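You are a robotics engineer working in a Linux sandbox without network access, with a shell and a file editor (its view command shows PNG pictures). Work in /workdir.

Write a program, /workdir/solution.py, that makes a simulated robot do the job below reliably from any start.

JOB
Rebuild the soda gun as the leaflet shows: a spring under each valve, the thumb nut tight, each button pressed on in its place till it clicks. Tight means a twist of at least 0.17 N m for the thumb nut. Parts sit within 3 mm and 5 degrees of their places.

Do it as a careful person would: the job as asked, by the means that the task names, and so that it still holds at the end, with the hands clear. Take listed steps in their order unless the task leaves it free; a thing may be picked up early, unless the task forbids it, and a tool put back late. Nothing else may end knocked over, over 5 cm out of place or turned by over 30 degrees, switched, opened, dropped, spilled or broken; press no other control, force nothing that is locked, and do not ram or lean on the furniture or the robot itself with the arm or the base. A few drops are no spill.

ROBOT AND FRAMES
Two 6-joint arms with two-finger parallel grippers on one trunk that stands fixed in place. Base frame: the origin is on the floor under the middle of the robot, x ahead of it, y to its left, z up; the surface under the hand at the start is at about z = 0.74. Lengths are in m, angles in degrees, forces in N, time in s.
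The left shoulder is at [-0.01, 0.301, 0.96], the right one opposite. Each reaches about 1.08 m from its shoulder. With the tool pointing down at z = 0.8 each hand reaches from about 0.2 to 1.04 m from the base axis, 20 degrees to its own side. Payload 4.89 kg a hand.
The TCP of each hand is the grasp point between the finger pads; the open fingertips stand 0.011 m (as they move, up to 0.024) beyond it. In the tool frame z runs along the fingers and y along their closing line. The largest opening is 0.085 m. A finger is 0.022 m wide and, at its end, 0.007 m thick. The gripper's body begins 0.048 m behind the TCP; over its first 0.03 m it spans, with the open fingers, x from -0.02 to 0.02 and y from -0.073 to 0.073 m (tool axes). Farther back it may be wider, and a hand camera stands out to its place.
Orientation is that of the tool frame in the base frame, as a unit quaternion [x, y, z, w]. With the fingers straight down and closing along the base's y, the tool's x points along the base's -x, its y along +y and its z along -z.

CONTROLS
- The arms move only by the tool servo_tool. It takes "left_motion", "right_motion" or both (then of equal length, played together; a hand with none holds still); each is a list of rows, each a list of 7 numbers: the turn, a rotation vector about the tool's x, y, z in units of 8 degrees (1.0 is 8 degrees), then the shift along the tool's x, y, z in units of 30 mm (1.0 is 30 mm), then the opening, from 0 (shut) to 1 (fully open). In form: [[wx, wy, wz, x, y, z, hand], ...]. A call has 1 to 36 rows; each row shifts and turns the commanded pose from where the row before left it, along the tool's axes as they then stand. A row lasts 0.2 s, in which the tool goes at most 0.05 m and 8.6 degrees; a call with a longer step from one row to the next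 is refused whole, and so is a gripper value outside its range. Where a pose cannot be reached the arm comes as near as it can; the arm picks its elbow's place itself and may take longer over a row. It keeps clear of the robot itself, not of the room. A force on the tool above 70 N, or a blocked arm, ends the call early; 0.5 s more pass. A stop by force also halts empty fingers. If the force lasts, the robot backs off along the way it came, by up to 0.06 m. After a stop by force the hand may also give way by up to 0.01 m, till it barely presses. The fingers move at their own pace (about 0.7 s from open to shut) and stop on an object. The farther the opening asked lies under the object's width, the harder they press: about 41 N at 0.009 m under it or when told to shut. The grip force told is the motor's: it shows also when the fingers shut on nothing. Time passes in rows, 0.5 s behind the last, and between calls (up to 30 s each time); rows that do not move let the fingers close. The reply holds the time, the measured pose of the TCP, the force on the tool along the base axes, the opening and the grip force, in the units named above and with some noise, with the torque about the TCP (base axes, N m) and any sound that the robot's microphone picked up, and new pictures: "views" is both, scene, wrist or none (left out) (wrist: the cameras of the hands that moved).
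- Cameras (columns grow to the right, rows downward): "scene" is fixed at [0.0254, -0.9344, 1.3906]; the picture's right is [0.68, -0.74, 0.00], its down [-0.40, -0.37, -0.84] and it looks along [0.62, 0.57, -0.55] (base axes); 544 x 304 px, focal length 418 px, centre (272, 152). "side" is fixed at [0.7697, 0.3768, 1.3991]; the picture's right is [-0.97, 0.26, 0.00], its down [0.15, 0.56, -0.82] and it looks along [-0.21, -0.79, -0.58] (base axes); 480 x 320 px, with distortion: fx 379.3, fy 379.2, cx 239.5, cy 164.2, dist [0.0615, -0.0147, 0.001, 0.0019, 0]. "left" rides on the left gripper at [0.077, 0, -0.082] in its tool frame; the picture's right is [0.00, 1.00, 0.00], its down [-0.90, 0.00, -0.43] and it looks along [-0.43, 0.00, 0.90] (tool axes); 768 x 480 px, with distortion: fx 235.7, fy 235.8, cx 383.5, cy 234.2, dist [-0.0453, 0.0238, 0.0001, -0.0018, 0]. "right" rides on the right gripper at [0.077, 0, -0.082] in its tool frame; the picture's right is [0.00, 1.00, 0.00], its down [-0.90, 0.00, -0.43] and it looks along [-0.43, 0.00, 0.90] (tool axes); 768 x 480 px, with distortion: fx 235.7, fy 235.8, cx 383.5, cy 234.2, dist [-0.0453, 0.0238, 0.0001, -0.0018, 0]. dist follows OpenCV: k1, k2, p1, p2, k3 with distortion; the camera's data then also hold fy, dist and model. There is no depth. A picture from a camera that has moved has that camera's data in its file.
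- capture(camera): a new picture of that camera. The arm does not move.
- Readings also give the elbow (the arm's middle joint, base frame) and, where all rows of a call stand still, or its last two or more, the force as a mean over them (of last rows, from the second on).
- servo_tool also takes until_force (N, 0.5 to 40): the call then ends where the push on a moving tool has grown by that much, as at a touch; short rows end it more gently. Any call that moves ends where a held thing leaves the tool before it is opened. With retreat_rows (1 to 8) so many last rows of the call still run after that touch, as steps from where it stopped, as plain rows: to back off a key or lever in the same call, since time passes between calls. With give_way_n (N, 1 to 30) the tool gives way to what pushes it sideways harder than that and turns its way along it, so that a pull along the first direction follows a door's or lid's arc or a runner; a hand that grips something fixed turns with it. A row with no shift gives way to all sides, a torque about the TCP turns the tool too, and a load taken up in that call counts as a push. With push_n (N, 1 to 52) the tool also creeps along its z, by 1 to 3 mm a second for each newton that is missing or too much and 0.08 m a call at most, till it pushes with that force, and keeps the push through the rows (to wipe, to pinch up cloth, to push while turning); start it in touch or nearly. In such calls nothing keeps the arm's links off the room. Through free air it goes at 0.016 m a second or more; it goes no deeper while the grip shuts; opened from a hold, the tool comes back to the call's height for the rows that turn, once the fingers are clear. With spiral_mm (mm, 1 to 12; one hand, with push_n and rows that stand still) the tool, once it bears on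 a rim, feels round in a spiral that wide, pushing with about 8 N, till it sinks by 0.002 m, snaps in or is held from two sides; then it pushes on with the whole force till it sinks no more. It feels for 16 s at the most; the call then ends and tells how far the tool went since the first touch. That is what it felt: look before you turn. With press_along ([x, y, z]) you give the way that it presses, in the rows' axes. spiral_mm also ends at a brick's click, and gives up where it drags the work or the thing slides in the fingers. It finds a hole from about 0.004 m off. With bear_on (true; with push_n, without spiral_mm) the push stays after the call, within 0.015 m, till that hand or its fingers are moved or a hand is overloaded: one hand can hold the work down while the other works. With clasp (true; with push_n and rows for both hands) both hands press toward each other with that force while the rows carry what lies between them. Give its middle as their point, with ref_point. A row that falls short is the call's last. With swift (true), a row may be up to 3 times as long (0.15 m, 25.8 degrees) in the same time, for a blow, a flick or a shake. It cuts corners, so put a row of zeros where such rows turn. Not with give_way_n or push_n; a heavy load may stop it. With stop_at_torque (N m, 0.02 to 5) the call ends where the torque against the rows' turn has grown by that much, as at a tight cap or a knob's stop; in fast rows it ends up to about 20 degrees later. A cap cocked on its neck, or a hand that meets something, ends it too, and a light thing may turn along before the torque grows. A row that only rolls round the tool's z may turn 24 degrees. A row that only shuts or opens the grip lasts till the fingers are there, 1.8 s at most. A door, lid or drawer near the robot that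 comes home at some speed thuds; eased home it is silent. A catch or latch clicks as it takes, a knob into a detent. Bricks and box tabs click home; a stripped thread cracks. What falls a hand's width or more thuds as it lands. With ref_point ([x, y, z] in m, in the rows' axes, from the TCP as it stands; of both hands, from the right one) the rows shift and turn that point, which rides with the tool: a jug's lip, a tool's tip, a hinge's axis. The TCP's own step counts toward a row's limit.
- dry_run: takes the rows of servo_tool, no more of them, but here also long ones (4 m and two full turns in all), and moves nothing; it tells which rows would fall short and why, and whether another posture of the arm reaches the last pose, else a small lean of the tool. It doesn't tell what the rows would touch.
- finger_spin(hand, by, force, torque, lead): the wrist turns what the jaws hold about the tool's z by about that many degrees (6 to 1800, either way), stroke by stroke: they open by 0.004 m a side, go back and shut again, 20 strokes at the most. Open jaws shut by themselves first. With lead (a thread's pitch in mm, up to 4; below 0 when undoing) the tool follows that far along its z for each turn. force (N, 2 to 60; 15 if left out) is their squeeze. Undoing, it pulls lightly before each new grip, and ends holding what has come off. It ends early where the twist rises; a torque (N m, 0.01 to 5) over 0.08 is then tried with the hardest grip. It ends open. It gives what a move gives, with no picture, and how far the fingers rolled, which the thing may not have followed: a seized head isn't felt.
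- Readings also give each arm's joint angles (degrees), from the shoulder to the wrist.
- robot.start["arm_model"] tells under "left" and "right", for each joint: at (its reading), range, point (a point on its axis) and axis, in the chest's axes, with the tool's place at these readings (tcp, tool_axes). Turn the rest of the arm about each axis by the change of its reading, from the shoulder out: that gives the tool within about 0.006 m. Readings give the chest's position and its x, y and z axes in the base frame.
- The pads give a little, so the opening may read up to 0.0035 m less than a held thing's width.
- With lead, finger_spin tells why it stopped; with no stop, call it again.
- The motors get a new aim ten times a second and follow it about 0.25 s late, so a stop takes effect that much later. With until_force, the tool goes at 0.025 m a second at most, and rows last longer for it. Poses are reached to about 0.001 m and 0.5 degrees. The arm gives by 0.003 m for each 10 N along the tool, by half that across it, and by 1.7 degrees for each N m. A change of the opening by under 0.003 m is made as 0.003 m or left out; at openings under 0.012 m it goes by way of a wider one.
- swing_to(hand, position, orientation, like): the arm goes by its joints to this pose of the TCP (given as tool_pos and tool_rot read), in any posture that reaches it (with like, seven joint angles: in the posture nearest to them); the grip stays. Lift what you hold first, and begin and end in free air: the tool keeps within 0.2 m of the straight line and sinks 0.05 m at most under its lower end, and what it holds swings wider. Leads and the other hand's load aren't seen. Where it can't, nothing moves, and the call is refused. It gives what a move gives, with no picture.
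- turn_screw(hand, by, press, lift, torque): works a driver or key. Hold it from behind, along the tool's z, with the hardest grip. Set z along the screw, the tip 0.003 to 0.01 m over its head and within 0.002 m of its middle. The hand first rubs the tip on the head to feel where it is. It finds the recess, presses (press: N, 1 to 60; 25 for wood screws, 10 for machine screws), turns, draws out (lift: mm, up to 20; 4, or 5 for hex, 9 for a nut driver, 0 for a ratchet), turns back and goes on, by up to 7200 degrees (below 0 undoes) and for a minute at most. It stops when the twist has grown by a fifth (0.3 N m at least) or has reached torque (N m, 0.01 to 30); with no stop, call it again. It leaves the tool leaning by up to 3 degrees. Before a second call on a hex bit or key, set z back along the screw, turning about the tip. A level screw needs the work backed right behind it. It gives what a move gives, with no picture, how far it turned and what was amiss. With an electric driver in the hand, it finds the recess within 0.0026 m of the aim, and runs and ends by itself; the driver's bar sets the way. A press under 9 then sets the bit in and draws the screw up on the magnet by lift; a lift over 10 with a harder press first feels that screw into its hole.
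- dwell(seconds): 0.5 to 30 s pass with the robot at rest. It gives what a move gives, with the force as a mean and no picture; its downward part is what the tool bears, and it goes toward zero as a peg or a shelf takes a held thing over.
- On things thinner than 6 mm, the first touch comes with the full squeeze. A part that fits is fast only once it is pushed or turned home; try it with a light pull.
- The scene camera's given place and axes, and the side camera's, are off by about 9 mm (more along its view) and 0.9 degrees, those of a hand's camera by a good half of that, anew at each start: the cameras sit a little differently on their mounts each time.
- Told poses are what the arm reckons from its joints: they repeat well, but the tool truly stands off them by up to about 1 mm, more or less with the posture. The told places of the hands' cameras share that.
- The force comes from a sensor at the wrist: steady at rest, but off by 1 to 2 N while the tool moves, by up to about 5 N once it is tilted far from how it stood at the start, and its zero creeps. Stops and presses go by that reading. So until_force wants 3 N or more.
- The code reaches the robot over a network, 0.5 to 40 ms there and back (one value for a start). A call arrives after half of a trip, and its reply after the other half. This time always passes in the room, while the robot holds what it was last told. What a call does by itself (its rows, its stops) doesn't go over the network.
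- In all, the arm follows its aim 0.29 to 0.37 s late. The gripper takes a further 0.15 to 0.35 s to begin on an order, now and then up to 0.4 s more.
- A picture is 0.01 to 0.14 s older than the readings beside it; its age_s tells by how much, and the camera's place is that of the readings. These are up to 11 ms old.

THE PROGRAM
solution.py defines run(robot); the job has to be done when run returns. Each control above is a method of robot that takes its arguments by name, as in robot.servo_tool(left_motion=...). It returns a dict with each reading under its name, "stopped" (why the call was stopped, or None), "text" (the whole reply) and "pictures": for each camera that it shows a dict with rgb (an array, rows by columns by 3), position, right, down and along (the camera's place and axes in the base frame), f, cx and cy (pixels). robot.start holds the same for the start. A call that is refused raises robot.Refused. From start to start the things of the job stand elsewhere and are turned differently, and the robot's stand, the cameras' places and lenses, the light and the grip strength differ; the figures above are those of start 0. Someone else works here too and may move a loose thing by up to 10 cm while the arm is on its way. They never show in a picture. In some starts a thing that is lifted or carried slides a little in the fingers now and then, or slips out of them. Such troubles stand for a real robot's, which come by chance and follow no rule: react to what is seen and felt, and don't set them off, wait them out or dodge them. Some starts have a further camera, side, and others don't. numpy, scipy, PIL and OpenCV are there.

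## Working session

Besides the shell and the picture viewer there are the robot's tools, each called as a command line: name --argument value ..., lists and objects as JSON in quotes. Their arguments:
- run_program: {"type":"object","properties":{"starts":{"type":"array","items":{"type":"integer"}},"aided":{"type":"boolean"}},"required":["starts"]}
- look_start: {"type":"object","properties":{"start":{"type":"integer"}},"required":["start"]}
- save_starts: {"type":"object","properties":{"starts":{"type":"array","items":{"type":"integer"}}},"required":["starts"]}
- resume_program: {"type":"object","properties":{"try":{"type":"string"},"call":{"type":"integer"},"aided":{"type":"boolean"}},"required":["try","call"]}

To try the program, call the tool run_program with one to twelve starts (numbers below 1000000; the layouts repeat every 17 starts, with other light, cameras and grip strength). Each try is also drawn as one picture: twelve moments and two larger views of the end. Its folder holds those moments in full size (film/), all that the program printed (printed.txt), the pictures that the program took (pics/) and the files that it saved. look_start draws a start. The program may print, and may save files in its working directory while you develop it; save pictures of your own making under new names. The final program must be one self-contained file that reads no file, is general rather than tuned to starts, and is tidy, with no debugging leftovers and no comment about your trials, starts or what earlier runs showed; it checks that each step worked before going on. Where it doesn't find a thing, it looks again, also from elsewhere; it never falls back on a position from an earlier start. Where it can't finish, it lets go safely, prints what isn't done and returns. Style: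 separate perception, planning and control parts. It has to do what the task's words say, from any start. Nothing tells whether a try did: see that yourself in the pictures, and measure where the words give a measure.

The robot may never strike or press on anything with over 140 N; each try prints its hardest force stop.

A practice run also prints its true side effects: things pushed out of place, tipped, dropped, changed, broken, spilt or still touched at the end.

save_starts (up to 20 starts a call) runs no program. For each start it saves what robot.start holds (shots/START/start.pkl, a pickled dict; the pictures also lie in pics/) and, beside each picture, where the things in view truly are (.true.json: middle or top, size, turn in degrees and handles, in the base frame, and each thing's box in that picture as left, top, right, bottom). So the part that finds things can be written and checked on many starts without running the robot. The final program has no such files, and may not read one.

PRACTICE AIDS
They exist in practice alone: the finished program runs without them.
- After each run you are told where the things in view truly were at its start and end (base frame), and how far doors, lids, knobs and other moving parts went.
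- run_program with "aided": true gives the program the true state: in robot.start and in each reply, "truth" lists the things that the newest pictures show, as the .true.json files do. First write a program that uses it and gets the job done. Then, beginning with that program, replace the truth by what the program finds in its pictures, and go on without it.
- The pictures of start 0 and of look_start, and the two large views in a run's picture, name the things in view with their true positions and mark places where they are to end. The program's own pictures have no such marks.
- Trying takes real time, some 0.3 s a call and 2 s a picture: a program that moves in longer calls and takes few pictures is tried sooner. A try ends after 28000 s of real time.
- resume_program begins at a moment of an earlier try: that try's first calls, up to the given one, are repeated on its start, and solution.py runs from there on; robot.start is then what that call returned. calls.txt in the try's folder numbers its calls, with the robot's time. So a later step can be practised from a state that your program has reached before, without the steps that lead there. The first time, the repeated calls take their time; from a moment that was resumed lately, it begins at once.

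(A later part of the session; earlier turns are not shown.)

```bash
cd /workdir; cat src/00_head.py src/10_view.py src/12_scene.py
```

```text
"""Rebuild the soda gun with the right arm and its hand camera.

The file has four parts: the dimensions of the things, perception (pictures to
poses), planning (reach, clearance, routes, grasps) and control (the arm and the
steps of the leaflet).  Lengths are in metres, angles in degrees.
"""
from collections import Counter
from contextlib import suppress
from dataclasses import dataclass, field, replace
from functools import cached_property, partial
from itertools import product

import cv2
import numpy as np
from scipy import ndimage as ndi
from scipy.optimize import least_squares
from scipy.spatial import cKDTree
from scipy.spatial.transform import Rotation

# ======================================================================
# Dimensions
# ======================================================================
UP = np.array([0.0, 0.0, 1.0])
TABLE_Z = 0.74

# The gun's frame: origin on its top face amid the bores, x toward the handle, z up.
GUN_HEIGHT = 0.085
BORES = np.array([[x, y, 0.0] for y in (0.014, -0.014) for x in (0.026, 0.0, -0.026)])
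BORE_RADIUS = 0.0066
STUD = np.array([0.061, 0.0, 0.0])
STUD_HEIGHT = 0.017
GUN_HEAD = ((-0.045, -0.030, -0.036), (0.078, 0.030, 0.0))
GUN_HANDLE = ((0.078, -0.024, -0.036), (0.194, 0.024, -0.003))
GUN_BOXES = [GUN_HEAD, GUN_HANDLE,
             ((-0.045, -0.021, -0.080), (0.0, 0.021, -0.036)),       # nozzle
             ((0.194, -0.016, -0.034), (0.213, 0.016, -0.002)),      # hose connector
             ((0.018, -0.038, -0.080), (0.042, 0.038, -0.012)),      # front fork of the stand
             ((0.150, -0.029, -0.080), (0.178, 0.029, -0.012)),      # rear fork
             ((0.057, -0.004, 0.0), (0.065, 0.004, STUD_HEIGHT))]    # stud
GUN_FOOT = ((-0.064, -0.044, -0.085), (0.212, 0.044, -0.080))
FOOT_SCREWS = np.array([[x, y, -0.074] for x in (-0.054, 0.202) for y in (-0.034, 0.034)])
GUN_FITTINGS = ((-0.034, -0.022, 0.0), (0.074, 0.022, 0.022))

# The plate's frame is the gun's once the plate is on; its origin is on its top face.
PLATE_HOLES = np.vstack([BORES, STUD])
PLATE_HOLE_RADIUS = 0.0036
PLATE_ENDS = (-0.044, 0.073)
PLATE_WIDTH = 0.058
PLATE_THICKNESS = 0.005
PLATE_SEAT = 0.0055     # its top face over the gun's once it is on
PLATE_REST = 0.014      # the height of the wooden rest on which it lies at first
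REST_BOXES = [((-0.031, -0.021, -0.019), (-0.019, 0.021, -0.005)),   # the rest's two rails and its floor
              ((0.049, -0.021, -0.019), (0.061, 0.021, -0.005)),
              ((-0.019, -0.021, -0.019), (0.049, 0.021, -0.0155))]

# The small parts as stacks of cylinders (radius, from, to) along their axes.
SHAPES = {"spring": [(0.006, 0.0, 0.016)],
          "spool": [(0.006, 0.0, 0.013), (0.003, 0.013, 0.028)],
          "nut": [(0.006, 0.0, 0.005), (0.0125, 0.005, 0.016)],
          "button": [(0.008, 0.0, 0.014)]}
STEM_TOP, NUT_TOP, BUTTON_TOP = 0.016, 0.022, 0.021     # of the fitted parts, over the gun's top face
NUT_ENTRY = 0.005       # how far the nut sinks onto the stud before its thread bites
SPOOL_RINGS = (0.0035, 0.0095)
BUTTON_CHAMFER = 0.001
# The buttons in the order of BORES, as on the leaflet.
BUTTONS = ("red", "yellow", "white", "orange", "green", "blue")
BUTTON_HUES = {"red": 2.0, "orange": 25.0, "yellow": 48.0, "green": 129.0, "blue": 220.0}
# The steps of the leaflet: what goes on, and at which bore.
STEPS = ([(name, k) for name in ("spring", "spool") for k in range(6)] + [("plate", None), ("nut", None)]
         + [(colour, k) for k, colour in enumerate(BUTTONS)])

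LEAFLET_LEAN = 57.0

# The rack's frame: origin amid its top face, x along it.
RACK_SIZE = (0.253, 0.084, 0.012)
RACK_BOX = (-np.array(RACK_SIZE) * [0.5, 0.5, 1], np.array(RACK_SIZE) * [0.5, 0.5, 0])
DIMPLES = np.array([[0.044 * (k - 2.5), y, -0.004] for k in range(6) for y in (-0.024, 0.024)])
DIMPLE_RADIUS = 0.0063

# The hand, in the tool's frame.
CAMERA_PLACE = np.array([0.0768, 0.0, -0.0817])
CAMERA_AXES = np.array([[0.0, -0.9029, -0.4298], [1.0, 0.0, 0.0], [0.0, -0.4298, 0.9029]])
FREE_SIGHT = (-17.0, 30.0)      # from the picture's edge to the fingertips, off the tool's z
MAX_OPENING = 0.085
PAD_HALF_WIDTH = 0.011

# The right arm, in the base frame.
SHOULDER = np.array([0.06, -0.42, 0.96])
NEAREST_X = 0.31
UPPER_ARM, FOREARM = 0.425, 0.392
WRIST_SIDE, WRIST_LINK, WRIST_LENGTH = 0.134, 0.0997, 0.242
LINK_RADII = (0.045, 0.045, 0.045, 0.062)       # the three pieces of the wrist, and the forearm


def fingertip(opening):
    """How far the fingertips stand beyond the TCP: the fingers swing on 57.5 mm links."""
    return np.sqrt(0.0575 ** 2 - (opening / 2 - 0.0055) ** 2) - 0.0334


def unit(vector):
    return vector / np.linalg.norm(vector)


def heading(yaw):
    return np.array([np.cos(np.radians(yaw)), np.sin(np.radians(yaw)), 0.0])


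def bearing(vector):
    return float(np.degrees(np.arctan2(vector[1], vector[0])))


def wrap(angle):
    return (angle + 180.0) % 360.0 - 180.0


def turn_about(axis, angle):
    return Rotation.from_rotvec(np.radians(angle) * np.asarray(axis, float)).as_matrix()


class Frame:
    """A rigid frame: axes in the columns of R, origin at p."""

    def __init__(self, R, p):
        self.R, self.p = np.array(R, float), np.array(p, float)

    @classmethod
    def level(cls, p, yaw):
        return cls(turn_about(UP, yaw), p)

    @property
    def yaw(self):
        return bearing(self.R[:, 0])

    def world(self, points):
        return np.asarray(points, float) @ self.R.T + self.p

    def local(self, points):
        return (np.asarray(points, float) - self.p) @ self.R


class Pose(Frame):
    """A pose of the tool with a level closing line.

    At yaw 0 the camera is on the robot's side of the hand; a positive pitch
    leans the hand so that the camera rises.
    """

    def __init__(self, p, spin=0.0, pitch=0.0):
        self.spin, self.pitch = float(spin), float(pitch)
        super().__init__(turn_about(UP, spin) @ turn_about((0, 1, 0), 180.0 + pitch), p)

    def moved(self, shift):
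        return Pose(self.p + shift, self.spin, self.pitch)

    def toward(self, other, share):
        return Pose(self.p + share * (other.p - self.p), self.spin + share * (other.spin - self.spin),
                    self.pitch + share * (other.pitch - self.pitch))


# ======================================================================
# Perception
# ======================================================================
@dataclass
class Calibration:
    """What has to be learnt about the hand camera at each start."""
    offset: np.ndarray = field(default_factory=lambda: np.zeros(3))    # of its told place from the arm's
    mount: np.ndarray = field(default_factory=lambda: np.zeros(6))     # rotation vector and shift
    white: np.ndarray = field(default_factory=lambda: np.ones(3))      # gains that make the table grey
    place: np.ndarray = field(default_factory=CAMERA_PLACE.copy)       # where it is told to ride on the tool


class View:
    """One picture of the hand camera, with the camera's corrected pose."""

    def __init__(self, picture, opening, calibration):
        self.rgb = (np.asarray(picture["rgb"]) * calibration.white).astype(np.float32)
        self.gray = self.rgb.mean(axis=2)
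        self.picture, self.opening = picture, opening
        self.focal = np.array([picture["f"], picture.get("fy", picture["f"])], float)
        self.centre = np.array([picture["cx"], picture["cy"]], float)
        self.dist = np.array(picture.get("dist", np.zeros(5)), float)
        axes = np.array([picture["right"], picture["down"], picture["along"]], float).T
        self.told = Frame(Rotation.from_matrix(axes).as_matrix(), np.array(picture["position"]) - calibration.offset)
        turn = self.told.R @ Rotation.from_matrix(CAMERA_AXES).as_matrix().T
        self.tool = Frame(turn, self.told.p - turn @ calibration.place)
        self.correct(calibration.mount)

    def correct(self, correction):
        """Apply the mount's error: a rotation vector and a shift, in the camera's axes."""
        self.camera = Frame(self.told.R @ Rotation.from_rotvec(correction[:3]).as_matrix(),
                            self.told.world(correction[3:]))
        return self

    @cached_property
    def edges(self):
        layers = zip(tones(self.rgb, 30), (0.8, 1.1, 1.1), (1.0, 0.6, 0.3))
        return edge_field([cv2.GaussianBlur(layer, (0, 0), blur) * gain for layer, blur, gain in layers])

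    def scale(self, point):
        """Pixels per metre at a point."""
        return self.focal[0] / max(self.camera.local(point)[2], 0.02)

    def project(self, points):
        q = self.camera.local(points)
        depth = np.maximum(q[..., 2], 1e-3)
        x, y = np.clip(q[..., 0] / depth, -3, 3), np.clip(q[..., 1] / depth, -3, 3)
        k1, k2, p1, p2, k3 = self.dist
        r = x * x + y * y
        gain = 1 + r * (k1 + r * (k2 + r * k3))
        bent = np.stack([x * gain + 2 * p1 * x * y + p2 * (r + 2 * x * x),
                         y * gain + p1 * (r + 2 * y * y) + 2 * p2 * x * y], axis=-1)
        return bent * self.focal + self.centre

    def rays(self, pixels):
        matrix = np.array([[self.focal[0], 0, self.centre[0]], [0, self.focal[1], self.centre[1]], [0, 0, 1]])
        flat = cv2.undistortPointsIter(np.asarray(pixels, float).reshape(-1, 1, 2), matrix, self.dist,
                                       None, None, (cv2.TERM_CRITERIA_COUNT, 30, 0)).reshape(-1, 2)
        return np.c_[flat, np.ones(len(flat))] @ self.camera.R.T

    def at_height(self, point, z):
        """Where the line of sight through a point meets the level z."""
        ray = np.asarray(point) - self.camera.p
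        return self.camera.p + ray * ((z - self.camera.p[2]) / ray[..., 2:])

    def sample(self, points, image=None, interpolation=cv2.INTER_CUBIC):
        """The picture's values at a two-dimensional array of points in space."""
        pixels = self.project(points).astype(np.float32)
        return cv2.remap(self.gray if image is None else image, pixels[..., 0], pixels[..., 1], interpolation)

    def outline(self, corners):
        """The convex hull of some points, as a polygon in the picture."""
        return cv2.convexHull(np.round(self.project(corners)).astype(np.int32))

    def visible(self, grid, solids=()):
        """Which points of a level grid are in the picture and behind neither the hand nor a convex solid."""
        mask = np.ones(self.gray.shape, np.uint8)
        for points in hand_silhouette(self.opening):
            cv2.fillConvexPoly(mask, self.outline(self.tool.world(points)), 0)
        mask[[0, -1], :] = mask[:, [0, -1]] = 0
        seen = self.sample(grid, cv2.erode(mask, np.ones((7, 7), np.uint8)), cv2.INTER_NEAREST)
        for corners in solids:
            corners = np.minimum(corners, [np.inf, np.inf, self.camera.p[2] - 0.02])
            paint(seen, grid, self.at_height(corners, grid[0, 0, 2]), 0)
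        return seen > 0


def box_corners(low, high):
    return np.array([[x, y, z] for x in (low[0], high[0]) for y in (low[1], high[1]) for z in (low[2], high[2])])


def hand_silhouette(opening):
    """Convex pieces of the gripper that the hand camera sees, in the tool's frame."""
    inner, tip = opening / 2, fingertip(opening)
    pieces = [box_corners((-0.02, -0.045, -0.075), (0.022, 0.045, -0.046))]
    for side in (1, -1):
        pad = box_corners((-0.011, inner, tip - 0.040), (0.011, inner + 0.014, tip))
        link = np.vstack([box_corners((-0.015, inner - 0.002, tip - 0.052), (0.015, inner + 0.034, tip - 0.038)),
                          box_corners((-0.019, 0.006, -0.072), (0.020, 0.078, -0.066))])
        pieces += [pad * [1, side, 1], link * [1, side, 1]]
    return pieces


def level_grid(centre, half, step):
    """A level square grid of points about a centre."""
    ticks = np.arange(-round(half / step), round(half / step) + 1) * step
    return np.stack(np.meshgrid(ticks, ticks, [0.0], indexing="ij"), axis=-1)[:, :, 0] + centre


def paint(image, grid, points, value):
    """Fill the convex hull of some points in an image that is laid out like a level grid."""
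    cells = (np.asarray(points)[:, :2] - grid[0, 0, :2]) / (grid[1, 0, 0] - grid[0, 0, 0])
    hull = cv2.convexHull(np.round(16 * cells[:, ::-1].clip(-5000, 5000)).astype(np.int32))
    return cv2.fillConvexPoly(image, hull, value, cv2.LINE_8, 4)


def fit_hole(view, centre, radius, search, normal=UP):
    """Middle and contrast of a dark round hole near `centre`, in the plane through it."""
    across = unit(np.cross(normal, [0.6, 0.8, 0.1]))
    angles = np.linspace(0, 2 * np.pi, 40, endpoint=False)
    spokes = np.outer(np.cos(angles), across) + np.outer(np.sin(angles), np.cross(normal, across))
    centre = np.array(centre, float)
    for reach in (search, 0.001, 0.0008):
        radii = radius + np.arange(-reach, reach, 1e-4)
        profile = view.sample(centre + radii[None, :, None] * spokes[:, None, :])
        profile = ndi.uniform_filter1d(profile, 3, axis=0, mode="wrap")
        slope = ndi.gaussian_filter1d(profile, 3, axis=1, order=1, mode="nearest")
        edge = radii[slope.argmax(axis=1)]
        design = np.c_[np.cos(angles), np.sin(angles), np.ones(len(angles))]
        fit = least_squares(lambda q: design @ q - edge, [0, 0, radius], loss="soft_l1", f_scale=1e-4)
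        centre += fit.x[0] * across + fit.x[1] * np.cross(normal, across)
    return centre, float(np.median(np.abs(fit.fun)))


def fit_level_frame(model, seen):
    """The level frame that best carries model points onto seen ones."""
    a, b = model - model.mean(axis=0), seen - seen.mean(axis=0)
    yaw = np.degrees(np.arctan2(np.sum(a[:, 0] * b[:, 1] - a[:, 1] * b[:, 0]), np.sum(a[:, :2] * b[:, :2])))
    frame = Frame.level(np.zeros(3), yaw)
    return Frame(frame.R, seen.mean(axis=0) - frame.world(model.mean(axis=0)))


def match_holes(view, grid, holes, radius, solids=()):
    """Search a level grid for a pattern of dark holes; returns (score, frame)."""
    step = grid[1, 0, 0] - grid[0, 0, 0]
    picture = np.log(ndi.gaussian_filter(view.sample(grid), 0.0007 / step).clip(0) + 6)
    span = int(np.ceil((radius + 0.004) / step))
    x, y = np.mgrid[-span:span + 1, -span:span + 1] * step
    distance = np.hypot(x, y)
    inside = (distance < 0.8 * radius).astype(np.float32)
    ring = (distance > radius + 0.0007) & (distance < radius + 0.0037)
    sectors = [(ring & (x * a > 0) & (y * b > 0)).astype(np.float32) for a in (1, -1) for b in (1, -1)]
    darkness = (np.min([cv2.filter2D(picture, -1, k / k.sum()) for k in sectors], axis=0)
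                - cv2.filter2D(picture, -1, inside / inside.sum()))
    darkness *= view.visible(grid, solids)
    darkness = np.sqrt(darkness.clip(0, 1.0)).astype(np.float32)
    best = (0.0, None)
    for yaw in np.arange(0, 360, 3.0):
        shifts = Frame.level(np.zeros(3), yaw).world(holes)[:, :2] / step
        layers = [cv2.warpAffine(darkness, np.float32([[1, 0, -j], [0, 1, -i]]), darkness.shape[::-1])
                  for i, j in shifts]
        score = 0.5 * (np.mean(layers, axis=0) + np.min(layers, axis=0))
        peak = np.unravel_index(score.argmax(), score.shape)
        if score[peak] > best[0]:
            best = (float(score[peak]), Frame.level(grid[peak], yaw))
    return best


def find_gun(view, near, half):
    """The gun's frame from its six empty bores, or None."""
    grid = level_grid([near[0], near[1], TABLE_Z + GUN_HEIGHT], half, 0.0015)
    score, gun = match_holes(view, grid, BORES, BORE_RADIUS)
    if score < 0.5:
        return None
    lane = np.array([[[x, y, 0.0] for x in np.linspace(0.09, 0.17, 9)] for y in (-0.008, 0.0, 0.008)])
    ahead, behind = (np.median(view.sample(gun.world(lane * [sign, 1, 1]))) for sign in (1, -1))
    if ahead > behind:
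        gun = Frame.level(gun.p, gun.yaw + 180)
    return fit_level_frame(BORES, np.array([fit_hole(view, b, BORE_RADIUS, 0.003)[0] for b in gun.world(BORES)]))


def bore_pixels(view, gun, reach):
    """Where the middles of the six bores lie in a picture, or None if they are not all clear."""
    shifts = np.concatenate([level_grid(UP * z, reach, 0.001).reshape(-1, 1, 3)
                             for z in np.linspace(-reach, reach, 7)])
    rim = np.array([heading(angle) for angle in range(0, 360, 30)]) * BORE_RADIUS
    inner, outer = (np.log(view.sample(gun.world((BORES[:, None] + k * rim).reshape(-1, 3) + shifts)).clip(0) + 6)
                    for k in (0.75, 1.25))
    shift = shifts[np.argmax((outer - inner).mean(axis=1)), 0]
    fits = [fit_hole(view, bore, BORE_RADIUS, 0.0016) for bore in gun.world(BORES + shift)]
    if max(scatter for _, scatter in fits) > 0.0005:
        return None
    return view.project(np.array([centre for centre, _ in fits]))


def tie_camera(views, positions):
    """The camera's told place on the tool and its level offset, from pictures at several turns and the TCP's places."""
    design = np.vstack([np.c_[view.tool.R, np.eye(3)[:, :2]] for view in views])
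    gaps = np.array([view.picture["position"] for view in views]) - positions
    fit = np.linalg.lstsq(design, gaps.ravel(), rcond=None)[0]
    return fit[:3], np.r_[fit[3:], 0.0]


def calibrate(views, gun):
    """The camera mount's error and the gun's frame from pictures of the bores at several turns.

    The height of the gun's top face is taken as known.  Returns the correction,
    the frame and the residual in pixels.
    """
    def frame(q):
        return Frame.level(gun.p + [q[6], q[7], 0.0], gun.yaw + np.degrees(q[8]))

    def residual(q, seen):
        bores = frame(q).world(BORES)
        misses = [(view.correct(q[:6]).project(bores) - pixels).ravel() for view, pixels in seen]
        return np.concatenate(misses + [5 * q[:3], 10 * q[3:6]])

    guess, error = np.zeros(9), np.inf
    for reach in (0.016, 0.004):
        seen = [(view, bore_pixels(view.correct(guess[:6]), frame(guess), reach)) for view in views]
        seen = [(view, pixels) for view, pixels in seen if pixels is not None]
        if len(seen) < 4:
            return guess[:6], frame(guess), np.inf
        fit = least_squares(residual, guess, args=(seen,), x_scale=1e-3, loss="soft_l1", f_scale=0.3)
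        guess, error = fit.x, float(np.sqrt(np.mean(fit.fun ** 2)))
    return guess[:6], frame(guess), error


def white_balance(views, gun):
    """Gains that make the table in front of the gun neutral grey."""
    grid = level_grid(gun.world([0.05, 0.0, -GUN_HEIGHT]), 0.15, 0.003)
    colours = np.vstack([view.sample(grid, view.rgb)[view.visible(grid, gun_solids(gun))] for view in views])
    tint = np.median((colours + 1) / (colours + 1).mean(axis=1, keepdims=True), axis=0)
    return 110.0 / np.median(colours) / tint


def gun_solids(gun, margin=0.003):
    return [gun.world(box_corners(np.array(low) - margin, np.array(high) + margin)) for low, high in GUN_BOXES]


def tones(rgb, floor=8):
    """Log brightness, warmth (red over blue) and greenness of white-balanced colours."""
    red, green, blue = np.moveaxis(np.log(rgb.clip(0) + floor), -1, 0)
    return np.log(rgb.clip(0).mean(axis=-1) + floor), red - blue, 2 * green - red - blue


def mosaic(views, grid, solids=()):
    """Colours of a level grid, each from the nearest view that sees it, and where any view does."""
    rgb, nearest = np.zeros(grid.shape, np.float32), np.full(grid.shape[:2], np.inf)
    for view in views:
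        distance = np.where(view.visible(grid, solids), np.linalg.norm(grid - view.camera.p, axis=-1), np.inf)
        better = distance < nearest
        rgb[better], nearest[better] = view.sample(grid, view.rgb)[better], distance[better]
    seen = np.isfinite(nearest)
    rgb[~seen] = np.median(rgb[seen]) if seen.any() else 0
    return rgb, seen


def fuse(views, grid, solids, measure):
    """The mean of each view's map of a level grid, in which near views count most; and where it is known."""
    total, weights = np.zeros((2, *grid.shape[:2]))
    for view in views:
        weight = view.visible(grid, solids) / np.linalg.norm(grid - view.camera.p, axis=-1) ** 6
        total += weight * measure(view)
        weights += weight
    return total / np.maximum(weights, 1e-9), weights > 0


def find_leaflets(views, gun):
    """The cream cards that stand on the table: for each a frame amid its lower edge, and its width."""
    grid = level_grid([gun.p[0] + 0.2, gun.p[1] + 0.2, TABLE_Z + 0.003], 0.7, 0.003)
    rgb, seen = mosaic(views, grid, gun_solids(gun))
    light, warmth, _ = tones(cv2.GaussianBlur(rgb, (0, 0), 1))
    card = seen & (warmth > 0.06) & (warmth < 0.3) & (light > np.log(100))
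    card = ndi.binary_opening(ndi.binary_closing(card, iterations=1), np.ones((3, 3)))
    labels, count = ndi.label(card)
    leaflets = []
    for label in 1 + np.flatnonzero(np.bincount(labels.ravel())[1:] > 1500):
        points = grid[labels == label]
        fronts = []
        for yaw in np.arange(-40, 40.1, 0.5):
            depth = points @ heading(yaw)
            edges = depth.min() + np.arange(-0.008, 0.06, 0.001)
            nearer = np.searchsorted(np.sort(depth), edges)
            step = nearer[16:] - 2 * nearer[8:-8] + nearer[:-16]
            fronts.append((step.max(), yaw, edges[8 + step.argmax()]))
        _, yaw, edge = max(fronts)
        along = points[np.abs(points @ heading(yaw) - edge - 0.009) < 0.009] @ heading(yaw + 90)
        low, high = np.percentile(along, [0.5, 99.5])
        middle = heading(yaw) * (edge - 0.002) + heading(yaw + 90) * (low + high) / 2 + UP * TABLE_Z
        if high - low > 0.15 and middle[0] < gun.p[0] + 0.4:
            leaflets.append((Frame.level(middle, yaw), high - low + 0.008))
    return leaflets


def leaflet_solid(frame, width, margin=0.003):
    """The corners of a leaflet on its stand, in pairs from side to side."""
    height = width / np.sqrt(2) * np.sin(np.radians(LEAFLET_LEAN))
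    depth = height / np.tan(np.radians(LEAFLET_LEAN))
    section = [(-margin, 0.0), (-margin, 0.006), (depth - margin, height + 0.006), (depth + 0.02, 0.0)]
    return frame.world([[x, side * (width / 2 + margin), z] for x, z in section for side in (1, -1)])


def find_rack(views, gun, solids):
    """The frame of the flat black rack, by its outline, or None."""
    grid = level_grid([*gun.world([0.05, -0.12, 0])[:2], TABLE_Z + RACK_SIZE[2]], 0.36, 0.002)

    def slope(view, axis):
        light = cv2.GaussianBlur(np.log(view.sample(grid).clip(0) + 8), (0, 0), 0.8)
        return np.tanh(np.gradient(light, axis=axis) / 0.1)

    slopes = [fuse(views, grid, solids, partial(slope, axis=axis))[0] for axis in (0, 1)]
    half = np.array(RACK_SIZE[:2]) / 2
    sides = [(np.linspace(half * [a, b], half * [c, d], round(half[int(a == c)] / 0.001)), [(a + c) / 2, (b + d) / 2])
             for a, b, c, d in ((1, -1, 1, 1), (-1, -1, -1, 1), (-1, 1, 1, 1), (-1, -1, 1, -1))]
    points = np.vstack([line for line, _ in sides])
    normals = np.vstack([np.tile(normal, (len(line), 1)) for line, normal in sides])
    best = (0.25, None)
    for yaw in np.arange(0, 180, 1.5):
        turn = turn_about(UP, yaw)[:2, :2]
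        cells = tuple(np.round(points @ turn.T / 0.002).astype(int).T + 75)
        score = 0
        for axis in (0, 1):
            kernel = np.zeros((151, 151), np.float32)
            np.add.at(kernel, cells, normals @ turn[axis] / len(points))
            score = score + cv2.filter2D(slopes[axis], -1, kernel, borderType=cv2.BORDER_CONSTANT)
        peak = np.unravel_index(score.argmax(), score.shape)
        if score[peak] > best[0]:
            best = (float(score[peak]), Frame.level(grid[peak], yaw))
    return best[1] and refit_rack(views, best[1], solids)


def refit_rack(views, rack, solids):
    """The rack's frame, made exact by the rims of its dimples."""
    grid = level_grid(rack.p, 0.14, 0.001)
    edges, _ = fuse(views, grid, solids, lambda view: ndi.gaussian_gradient_magnitude(view.sample(grid), 0.8))
    rims = np.array([dimple + DIMPLE_RADIUS * heading(angle) for dimple in DIMPLES for angle in range(0, 360, 20)])

    def strength(frame):
        cells = (frame.world(rims) - grid[0, 0])[:, :2] / 0.001
        return np.sqrt(ndi.map_coordinates(edges, cells.T, order=1)).mean()

    places = level_grid(rack.p, 0.007, 0.001).reshape(-1, 3)
    return max((Frame.level(place, rack.yaw + turn) for place in places for turn in np.arange(-3, 3.1, 0.5)),
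               key=strength)


def find_plate(views, solids, levels=(TABLE_Z + PLATE_REST, TABLE_Z)):
    """The frame of the button plate from its seven holes, as it lies at about one of some levels, or None."""
    matches = []
    for level in levels:
        for view in views:
            centre = view.at_height(view.camera.world([0.0, -0.25, 1.0]), level + PLATE_THICKNESS)
            grid = level_grid(centre, 0.18, 0.0013)
            matches.append((*match_holes(view, grid, PLATE_HOLES, PLATE_HOLE_RADIUS, solids), view))
        for score, frame, view in sorted(matches, key=lambda match: -match[0])[:4]:
            plate = score > 0.25 and refit_plate(view, frame)
            if plate and min(levels) - 0.005 < plate.p[2] - PLATE_THICKNESS < max(levels) + 0.009:
                return plate
    return None


def plate_pose(view, start, seen, stiffness):
    """The frame near another that puts the plate's holes where they are seen; stiffness keeps it level."""
    def frame(q):
        return Frame(Rotation.from_rotvec(q[3:]).as_matrix() @ start.R, start.p + q[:3])

    def residual(q):
        return np.r_[(view.project(frame(q).world(PLATE_HOLES)) - pixels).ravel(), stiffness * frame(q).R[:2, 2]]

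    pixels = view.project(seen)
    fit = least_squares(residual, np.zeros(6), x_scale=[1, 1, 1, 20, 20, 20], loss="soft_l1", f_scale=0.7)
    return frame(fit.x), np.abs(fit.fun[:-2]).max() / view.scale(start.p)


def refit_plate(view, plate):
    """The plate's exact frame, level if that fits, from one picture of its holes; None if they don't fit."""
    for search in (0.003, 0.003, 0.0015):
        holes = [fit_hole(view, hole, PLATE_HOLE_RADIUS, search, plate.R[:, 2]) for hole in plate.world(PLATE_HOLES)]
        seen = np.array([centre for centre, _ in holes])
        plate, miss = plate_pose(view, plate, seen, 2.0)
    level, level_miss = plate_pose(view, Frame.level(plate.p, plate.yaw), seen, 1000.0)
    if max(scatter for _, scatter in holes) > 0.0002:
        return None
    return level if level_miss < 0.00035 else plate if miss < 0.00035 else None


def plate_box(depth):
    return (PLATE_ENDS[0], -PLATE_WIDTH / 2, -depth), (PLATE_ENDS[1], PLATE_WIDTH / 2, 0.0)
```

```bash
cd /workdir; cat src/14_parts.py
```

```text
# The match below which something is no part of a kind, and the one above which it surely is.
SCORE_RANGE = {"spring": (0.42, 0.58), "spool": (0.5, 0.62), "nut": (0.56, 0.76), "button": (0.6, 0.76),
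               "white": (0.46, 0.66)}


@dataclass(eq=False)
class Part:
    """A small loose part; a button goes by its colour."""
    name: str
    centre: np.ndarray
    axis: np.ndarray = field(default_factory=UP.copy)    # from its foot to its top
    score: float = 0.0

    kind = property(lambda self: "button" if self.name in BUTTONS else self.name)
    length = property(lambda self: SHAPES[self.kind][-1][2])
    body = property(lambda self: max(SHAPES[self.kind]))
    radius = property(lambda self: self.body[0])
    lying = property(lambda self: abs(self.axis[2]) < 0.5)
    upright = property(lambda self: self.axis[2] > 0.5)

    @property
    def doubt(self):
        """From 0 for a sure find to 1 for one that barely counts."""
        least, sure = SCORE_RANGE.get(self.name, SCORE_RANGE[self.kind])
        return (sure - self.score) / (sure - least)

    def along(self, height):
        """The point of its axis at some height over its foot."""
        return self.centre + self.axis * (height - self.length / 2)

    def circle(self, radius, height, count=24):
        across = unit(np.cross(self.axis, [0.6, 0.7, 0.4]))
        angles = np.linspace(0, 2 * np.pi, count, endpoint=False)[:, None]
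        return self.along(height) + radius * (np.cos(angles) * across + np.sin(angles) * np.cross(self.axis, across))

    def resting(self, level, axis):
        """The same part lying or standing on a level."""
        height = self.radius if abs(axis[2]) < 0.5 else self.length / 2
        return replace(self, centre=np.array([*self.centre[:2], level + height]), axis=axis)


def edge_field(layers):
    """Oriented edge strength that saturates at 1, as the three entries of a structure tensor."""
    across, down = ([cv2.Sobel(layer, -1, *order, scale=1 / 8) for layer in layers] for order in ((1, 0), (0, 1)))
    tensor = np.dstack([sum(a * a for a in across), sum(d * d for d in down),
                        2 ** 0.5 * sum(a * d for a, d in zip(across, down))])
    power = tensor[..., 0] + tensor[..., 1] + 1e-12
    slope = np.sqrt(power)
    slope = (slope - 2 * np.percentile(slope[::3, ::3], 30)).clip(0)
    return (tensor * (slope / (slope + 0.025) / power)[..., None]).astype(np.float32)


def draw_part(view, part, origin, size):
    """A shaded sketch of a part and its silhouette, in a square patch of a picture."""
    canvas, silhouette = np.zeros((2, 4 * size, 4 * size), np.uint8)

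    def pixels(points):
        return np.round(16 * ((view.project(points) - origin + 0.5) * 4 - 0.5)).astype(np.int32)

    def fill(image, shade, *circles):
        points = np.vstack([part.circle(*circle) for circle in circles])
        cv2.fillConvexPoly(image, cv2.convexHull(pixels(points)), shade, shift=4)

    def line(shade, width, points):
        width = max(1, round(4 * width * view.scale(part.centre)))
        cv2.polylines(canvas, [pixels(points)], False, shade, width, shift=4)

    sight = view.camera.p - part.centre
    top_first = sight @ part.axis > 0
    chamfer = BUTTON_CHAMFER * (part.kind == "button")
    for radius, low, high in SHAPES[part.kind][::1 if top_first else -1]:
        foot, shoulder, top = (radius, low), (radius, high - chamfer), (radius - chamfer, high)
        fill(silhouette, 255, foot, shoulder, top)
        if part.kind == "spring":
            for height in np.linspace(low + 0.0005, high - 0.0005, 5):
                line(130, 0.0011, part.circle(radius - 0.0006, height)[np.r_[0:24, 0]])
            continue
        fill(canvas, 60, foot, shoulder, top)
        for height in SPOOL_RINGS if part.kind == "spool" and low == 0 else ():
            ring = part.circle(radius, height)
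            ring = np.roll(ring, 12 - np.argmax(ring @ sight), axis=0)
            line(0, 0.001, ring[6:19])
        fill(canvas, 90, top if top_first else foot)
        if part.kind == "button" and not top_first:
            fill(canvas, 65, (0.005, low))
        if part.kind == "nut" or part.kind == "button" and not top_first:
            fill(canvas, 0, (0.0032, high if top_first else low))
    sketch, silhouette = (cv2.resize(image, (size, size), interpolation=cv2.INTER_AREA).astype(np.float32) / 255
                          for image in (canvas, silhouette))
    return cv2.GaussianBlur(sketch, (0, 0), 1.1), silhouette


def match_part(view, part, shifts):
    """How well a part's edges explain a picture (0 to 1), for each of a grid of shifts."""
    scale = view.scale(part.centre)
    half, reach = int(0.027 * scale) + 4, int(1.6 * np.abs(shifts).max() * scale) + 3
    middle = view.project(part.centre)
    origin = np.round(middle) - half
    sketch, silhouette = draw_part(view, part, origin, 2 * half + 1)
    template = edge_field([sketch])
    window = (ndi.distance_transform_edt(silhouette < 0.5) < 0.003 * scale + 1.5).astype(np.float32)
    cut = np.float32([[1, 0, reach - origin[0]], [0, 1, reach - origin[1]]])
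    patch = cv2.warpAffine(view.edges, cut, (2 * (half + reach) + 1,) * 2, flags=cv2.INTER_NEAREST)
    energy = np.sum(template ** 2)
    overlap = cv2.matchTemplate(patch, template, cv2.TM_CCORR)
    present = cv2.matchTemplate(np.sum(patch ** 2, axis=2), window, cv2.TM_CCORR).clip(0)
    score = overlap / np.sqrt(energy * (present + 0.1 * energy))
    pixels = view.project(part.centre + shifts) - middle + reach
    return ndi.map_coordinates(score, [pixels[..., 1], pixels[..., 0]], order=3, mode="nearest")


def slide_part(views, part, reach):
    """The part shifted on its level to where it best explains the pictures."""
    shifts = level_grid(np.zeros(3), reach, reach / 12)
    weights = np.array([np.linalg.norm(part.centre - view.camera.p) ** -3 for view in views])
    score = sum(weight * match_part(view, part, shifts) for view, weight in zip(views, weights / weights.sum()))
    peak = np.unravel_index(score.argmax(), score.shape)
    return replace(part, centre=part.centre + shifts[peak], score=float(score[peak]))


def socket_darkness(views, button):
    """How much darker the middle of a button's foot is than the face round it, if any picture shows that."""
    facing = [unit(button.centre - view.camera.p) @ button.axis for view in views]
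    if max(facing) < 0.3:
        return 0.18
    view = views[np.argmax(facing)]
    inner, outer = (np.median(view.sample(button.circle(radius, 0.0)[None]).clip(0)) for radius in (0.0015, 0.0063))
    return np.log((outer + 6) / (inner + 6))


def right_way_round(views, part):
    """The part as it is or end for end, whichever the pictures bear out."""
    if part.kind == "spring" or part.kind == "spool" and not part.lying:
        return part
    fits = [slide_part(views, replace(part, axis=sign * part.axis), 0.004) for sign in (1, -1)]
    return max(fits, key=partial(socket_darkness, views) if part.kind == "button" else lambda fit: fit.score)


def fit_standing(views, part, scene):
    for reach in (0.011, 0.004):
        part = slide_part(views, part.resting(scene.level(part.centre, part.radius), UP), reach)
    return right_way_round(views, part)


def fit_lying(views, part, scene):
    level = scene.level(part.centre)
    span = 180 if part.kind in ("spring", "button") else 360
    lying = max((slide_part(views, part.resting(level, heading(yaw)), 0.012) for yaw in range(0, span, 20)),
                key=lambda fit: fit.score)
    yaw = bearing(lying.axis)
    lying = max((slide_part(views, replace(lying, axis=heading(yaw + turn)), 0.003) for turn in range(-12, 13, 3)),
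                key=lambda fit: fit.score)
    return right_way_round(views, lying)


def roundness(view, height):
    """Per pixel: how much there are edges in all directions within a small part's width."""
    blur = 0.0045 * view.focal[0] / (view.camera.p[2] - height)
    xx, yy, xy = np.moveaxis(cv2.GaussianBlur(view.edges, (0, 0), blur), -1, 0)
    return xx + yy - np.sqrt((xx - yy) ** 2 + 2 * xy ** 2)


def names_by_colour(view, point):
    """The parts that have the colour seen about a point."""
    grid = level_grid(point, 0.009, 0.001)
    colours = view.sample(grid, view.rgb)[np.linalg.norm(grid - point, axis=-1) < 0.009].clip(1)
    vividness = np.ptp(np.log(colours + 20), axis=1)
    colour = colours[vividness >= np.percentile(vividness, 80)].mean(axis=0)
    hue, saturation, _ = cv2.cvtColor(np.float32([[colour / 255]]), cv2.COLOR_RGB2HSV)[0, 0]
    warm = 17 < hue < 65
    if saturation > (0.33 if warm else 0.2):
        name = min(BUTTON_HUES, key=lambda name: abs(wrap(hue - BUTTON_HUES[name])))
        if abs(wrap(hue - BUTTON_HUES[name])) > 22:
            return []
        return [name, "nut"] if warm else [name]
    return ["spool", "white"] if warm and saturation > 0.135 else ["spring", "white"]


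def wiriness(view, point):
    """How much more fine detail there is within a spring's width about a point than farther out."""
    scale = view.scale(point)
    blur, half = max(1.0, 0.0006 * scale), int(0.018 * scale) + 6
    patch = cv2.getRectSubPix(view.gray, (2 * half + 1,) * 2, view.project(point).tolist())
    detail = np.abs(ndi.gaussian_laplace(np.log(patch.clip(0) + 30), blur)) * blur ** 2
    radius = np.hypot(*np.mgrid[-half:half + 1, -half:half + 1]) / scale
    return np.percentile(detail[radius < 0.0063], 60) - np.median(detail[(radius > 0.012) & (radius < 0.018)])


def best_fit(views, point, scene):
    fits = [fit_standing(views, Part(name, point), scene) for name in names_by_colour(views[0], point)]
    best = max((fit.score for fit in fits), default=0.0)
    fits += [fit_lying(views, Part(fit.name, point), scene) for fit in fits
             if fit.score > max(0.3, best - 0.15) and best > 0.38]
    fits = [fit for fit in fits
            if fit.name != "spring" or np.median([wiriness(view, fit.centre) for view in views]) > 0.028]
    part = max(fits, key=lambda fit: fit.score - 0.04 * (fit.name == "white") - 0.015 * fit.lying, default=None)
    return part and slide_part(views, part, 0.0015)


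def identify(views, point, scene):
    """The part that best explains what some pictures show about a point, or None."""
    part = best_fit(views, point, scene)
    if part and part.name not in names_by_colour(views[0], part.centre):
        part = best_fit(views, part.centre, scene)
    return None if part and part.name in ("spring", "white") and scene.at_screw(part.centre) else part


def glints(view, point):
    """Whether something about a point is much brighter than its surroundings."""
    grid = level_grid(point, 0.016, 0.0005)
    gray, inside = view.sample(grid), np.linalg.norm(grid - point, axis=-1) < 0.008
    return np.percentile(gray[inside], 97) > 1.3 * np.median(gray[~inside]) + 5


def showing(views, point, solids=()):
    """Those of some views that have a free sight of a point."""
    return [view for view in views if view.visible(level_grid(point, 0.004, 0.004), solids).all()]


def spot_parts(views, scene, grid):
    """The small parts whose middles are about on a level grid, and which of its points could be seen."""
    height = grid[0, 0, 2]
    solids = [solid for solid in scene.solids() if solid[:, 2].max() > height and height < scene.gun.p[2]]
    response, seen = fuse(views, grid, solids, lambda view: view.sample(grid, roundness(view, height)))
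    peaks = (response == ndi.maximum_filter(response, 9)) & (response > 0.17)
    parts = []
    for point in grid[1:-1, 1:-1][peaks[1:-1, 1:-1]]:
        level = scene.level(point)
        if not -0.006 < height - level < 0.02 or scene.in_clutter(point) or not scene.near < point[0] < scene.far:
            continue
        near = sorted(showing(views, point, solids), key=lambda view: np.linalg.norm(view.camera.p - point))[:3]
        if not near or (level > TABLE_Z and "spring" in names_by_colour(near[0], point)
                        and not any(glints(view, point) for view in near)):
            continue
        part = identify(near, point, scene)
        if part and part.doubt < 1:
            parts.append(part)
    parts.sort(key=lambda part: part.doubt)
    return [part for k, part in enumerate(parts)
            if all(np.linalg.norm(part.centre - other.centre) > 0.011 for other in parts[:k])], seen


def spot_on_gun(views, scene, name):
    """The part of some name that is loose on top of the gun, or None.

    The white button does not stand out from the plate, so it is tried all over it.
    """
    def fitted(part):
        gaps = np.linalg.norm((scene.gun.world(BORES) - part.centre)[:, :2], axis=1)
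        return not part.lying and part.kind in ("spring", "spool") and gaps.min() < 0.005

    parts, _ = spot_parts(views, scene, level_grid(scene.gun.world([0.075, 0.0, 0.008]), 0.126, 0.002))
    points = [part.centre for part in parts if not fitted(part)]
    if name == "white":
        points += [scene.gun.world([x, y, 0.012]) for x in np.arange(-0.03, 0.07, 0.018) for y in (-0.018, 0.0, 0.018)]
    parts = [identify(showing(views, point) or views, point, scene) for point in points]
    return min((part for part in parts if part and part.name == name and part.doubt < 1 and not fitted(part)),
               key=lambda part: part.doubt, default=None)


def find_clutter(views, scene, grid):
    """Points on top of the things that are too big for parts and are not known otherwise."""
    solids = scene.solids(0.008) + [scene.gun.world(box_corners(*GUN_FOOT) * 1.1)]
    if scene.rack:
        solids.append(scene.rack.world(box_corners(*RACK_BOX) * 1.15))
    edges, _ = fuse(views, grid, solids, lambda view: view.sample(grid, view.edges[..., 0] + view.edges[..., 1]))
    colour, _ = fuse(views, grid, solids, lambda view: view.sample(grid, np.hypot(*tones(view.rgb)[1:])))
    labels, _ = ndi.label((edges > 0.5) | (colour > 0.4))
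    spans = [max(rows.stop - rows.start, columns.stop - columns.start) for rows, columns in ndi.find_objects(labels)]
    bulky = ndi.binary_opening(colour > 0.4, np.ones((15, 15)))
    long_ones = np.isin(labels, 1 + np.flatnonzero(np.array(spans) > 55))
    heights = np.where(ndi.binary_dilation(bulky, iterations=4) & (labels > 0), 0.045,
                       np.where(long_ones, np.where(colour > 0.4, 0.035, 0.014), 0.0))
    points = np.dstack([grid[..., :2], TABLE_Z + heights])[::2, ::2]
    return points[heights[::2, ::2] > 0]


def bore_signs(view, gun, bore):
    """The brightness of thin bright lines in a bore, and that of its darker parts, as shares of the face round it."""
    grid = level_grid(np.zeros(3), 0.011, 0.0004)
    gray, radius = ndi.gaussian_filter(view.sample(gun.world(grid + bore)), 0.7), np.linalg.norm(grid, axis=-1)
    lines = ndi.white_tophat(gray, footprint=np.hypot(*np.mgrid[-4:5, -4:5]) < 4.3)
    inside, face = radius < BORE_RADIUS - 0.0007, np.median(gray[(radius > 0.008) & (radius < 0.011)])
    return np.percentile(lines[inside], 97) / face, np.percentile(gray[inside], 30) / face


def bore_holds(view, gun, bore, name):
    """Whether a picture from above shows a glinting spring, or a pale spool, in a bore."""
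    lines, darker = bore_signs(view, gun, bore)
    return lines > 0.22 if name == "spring" else darker > 0.85
```

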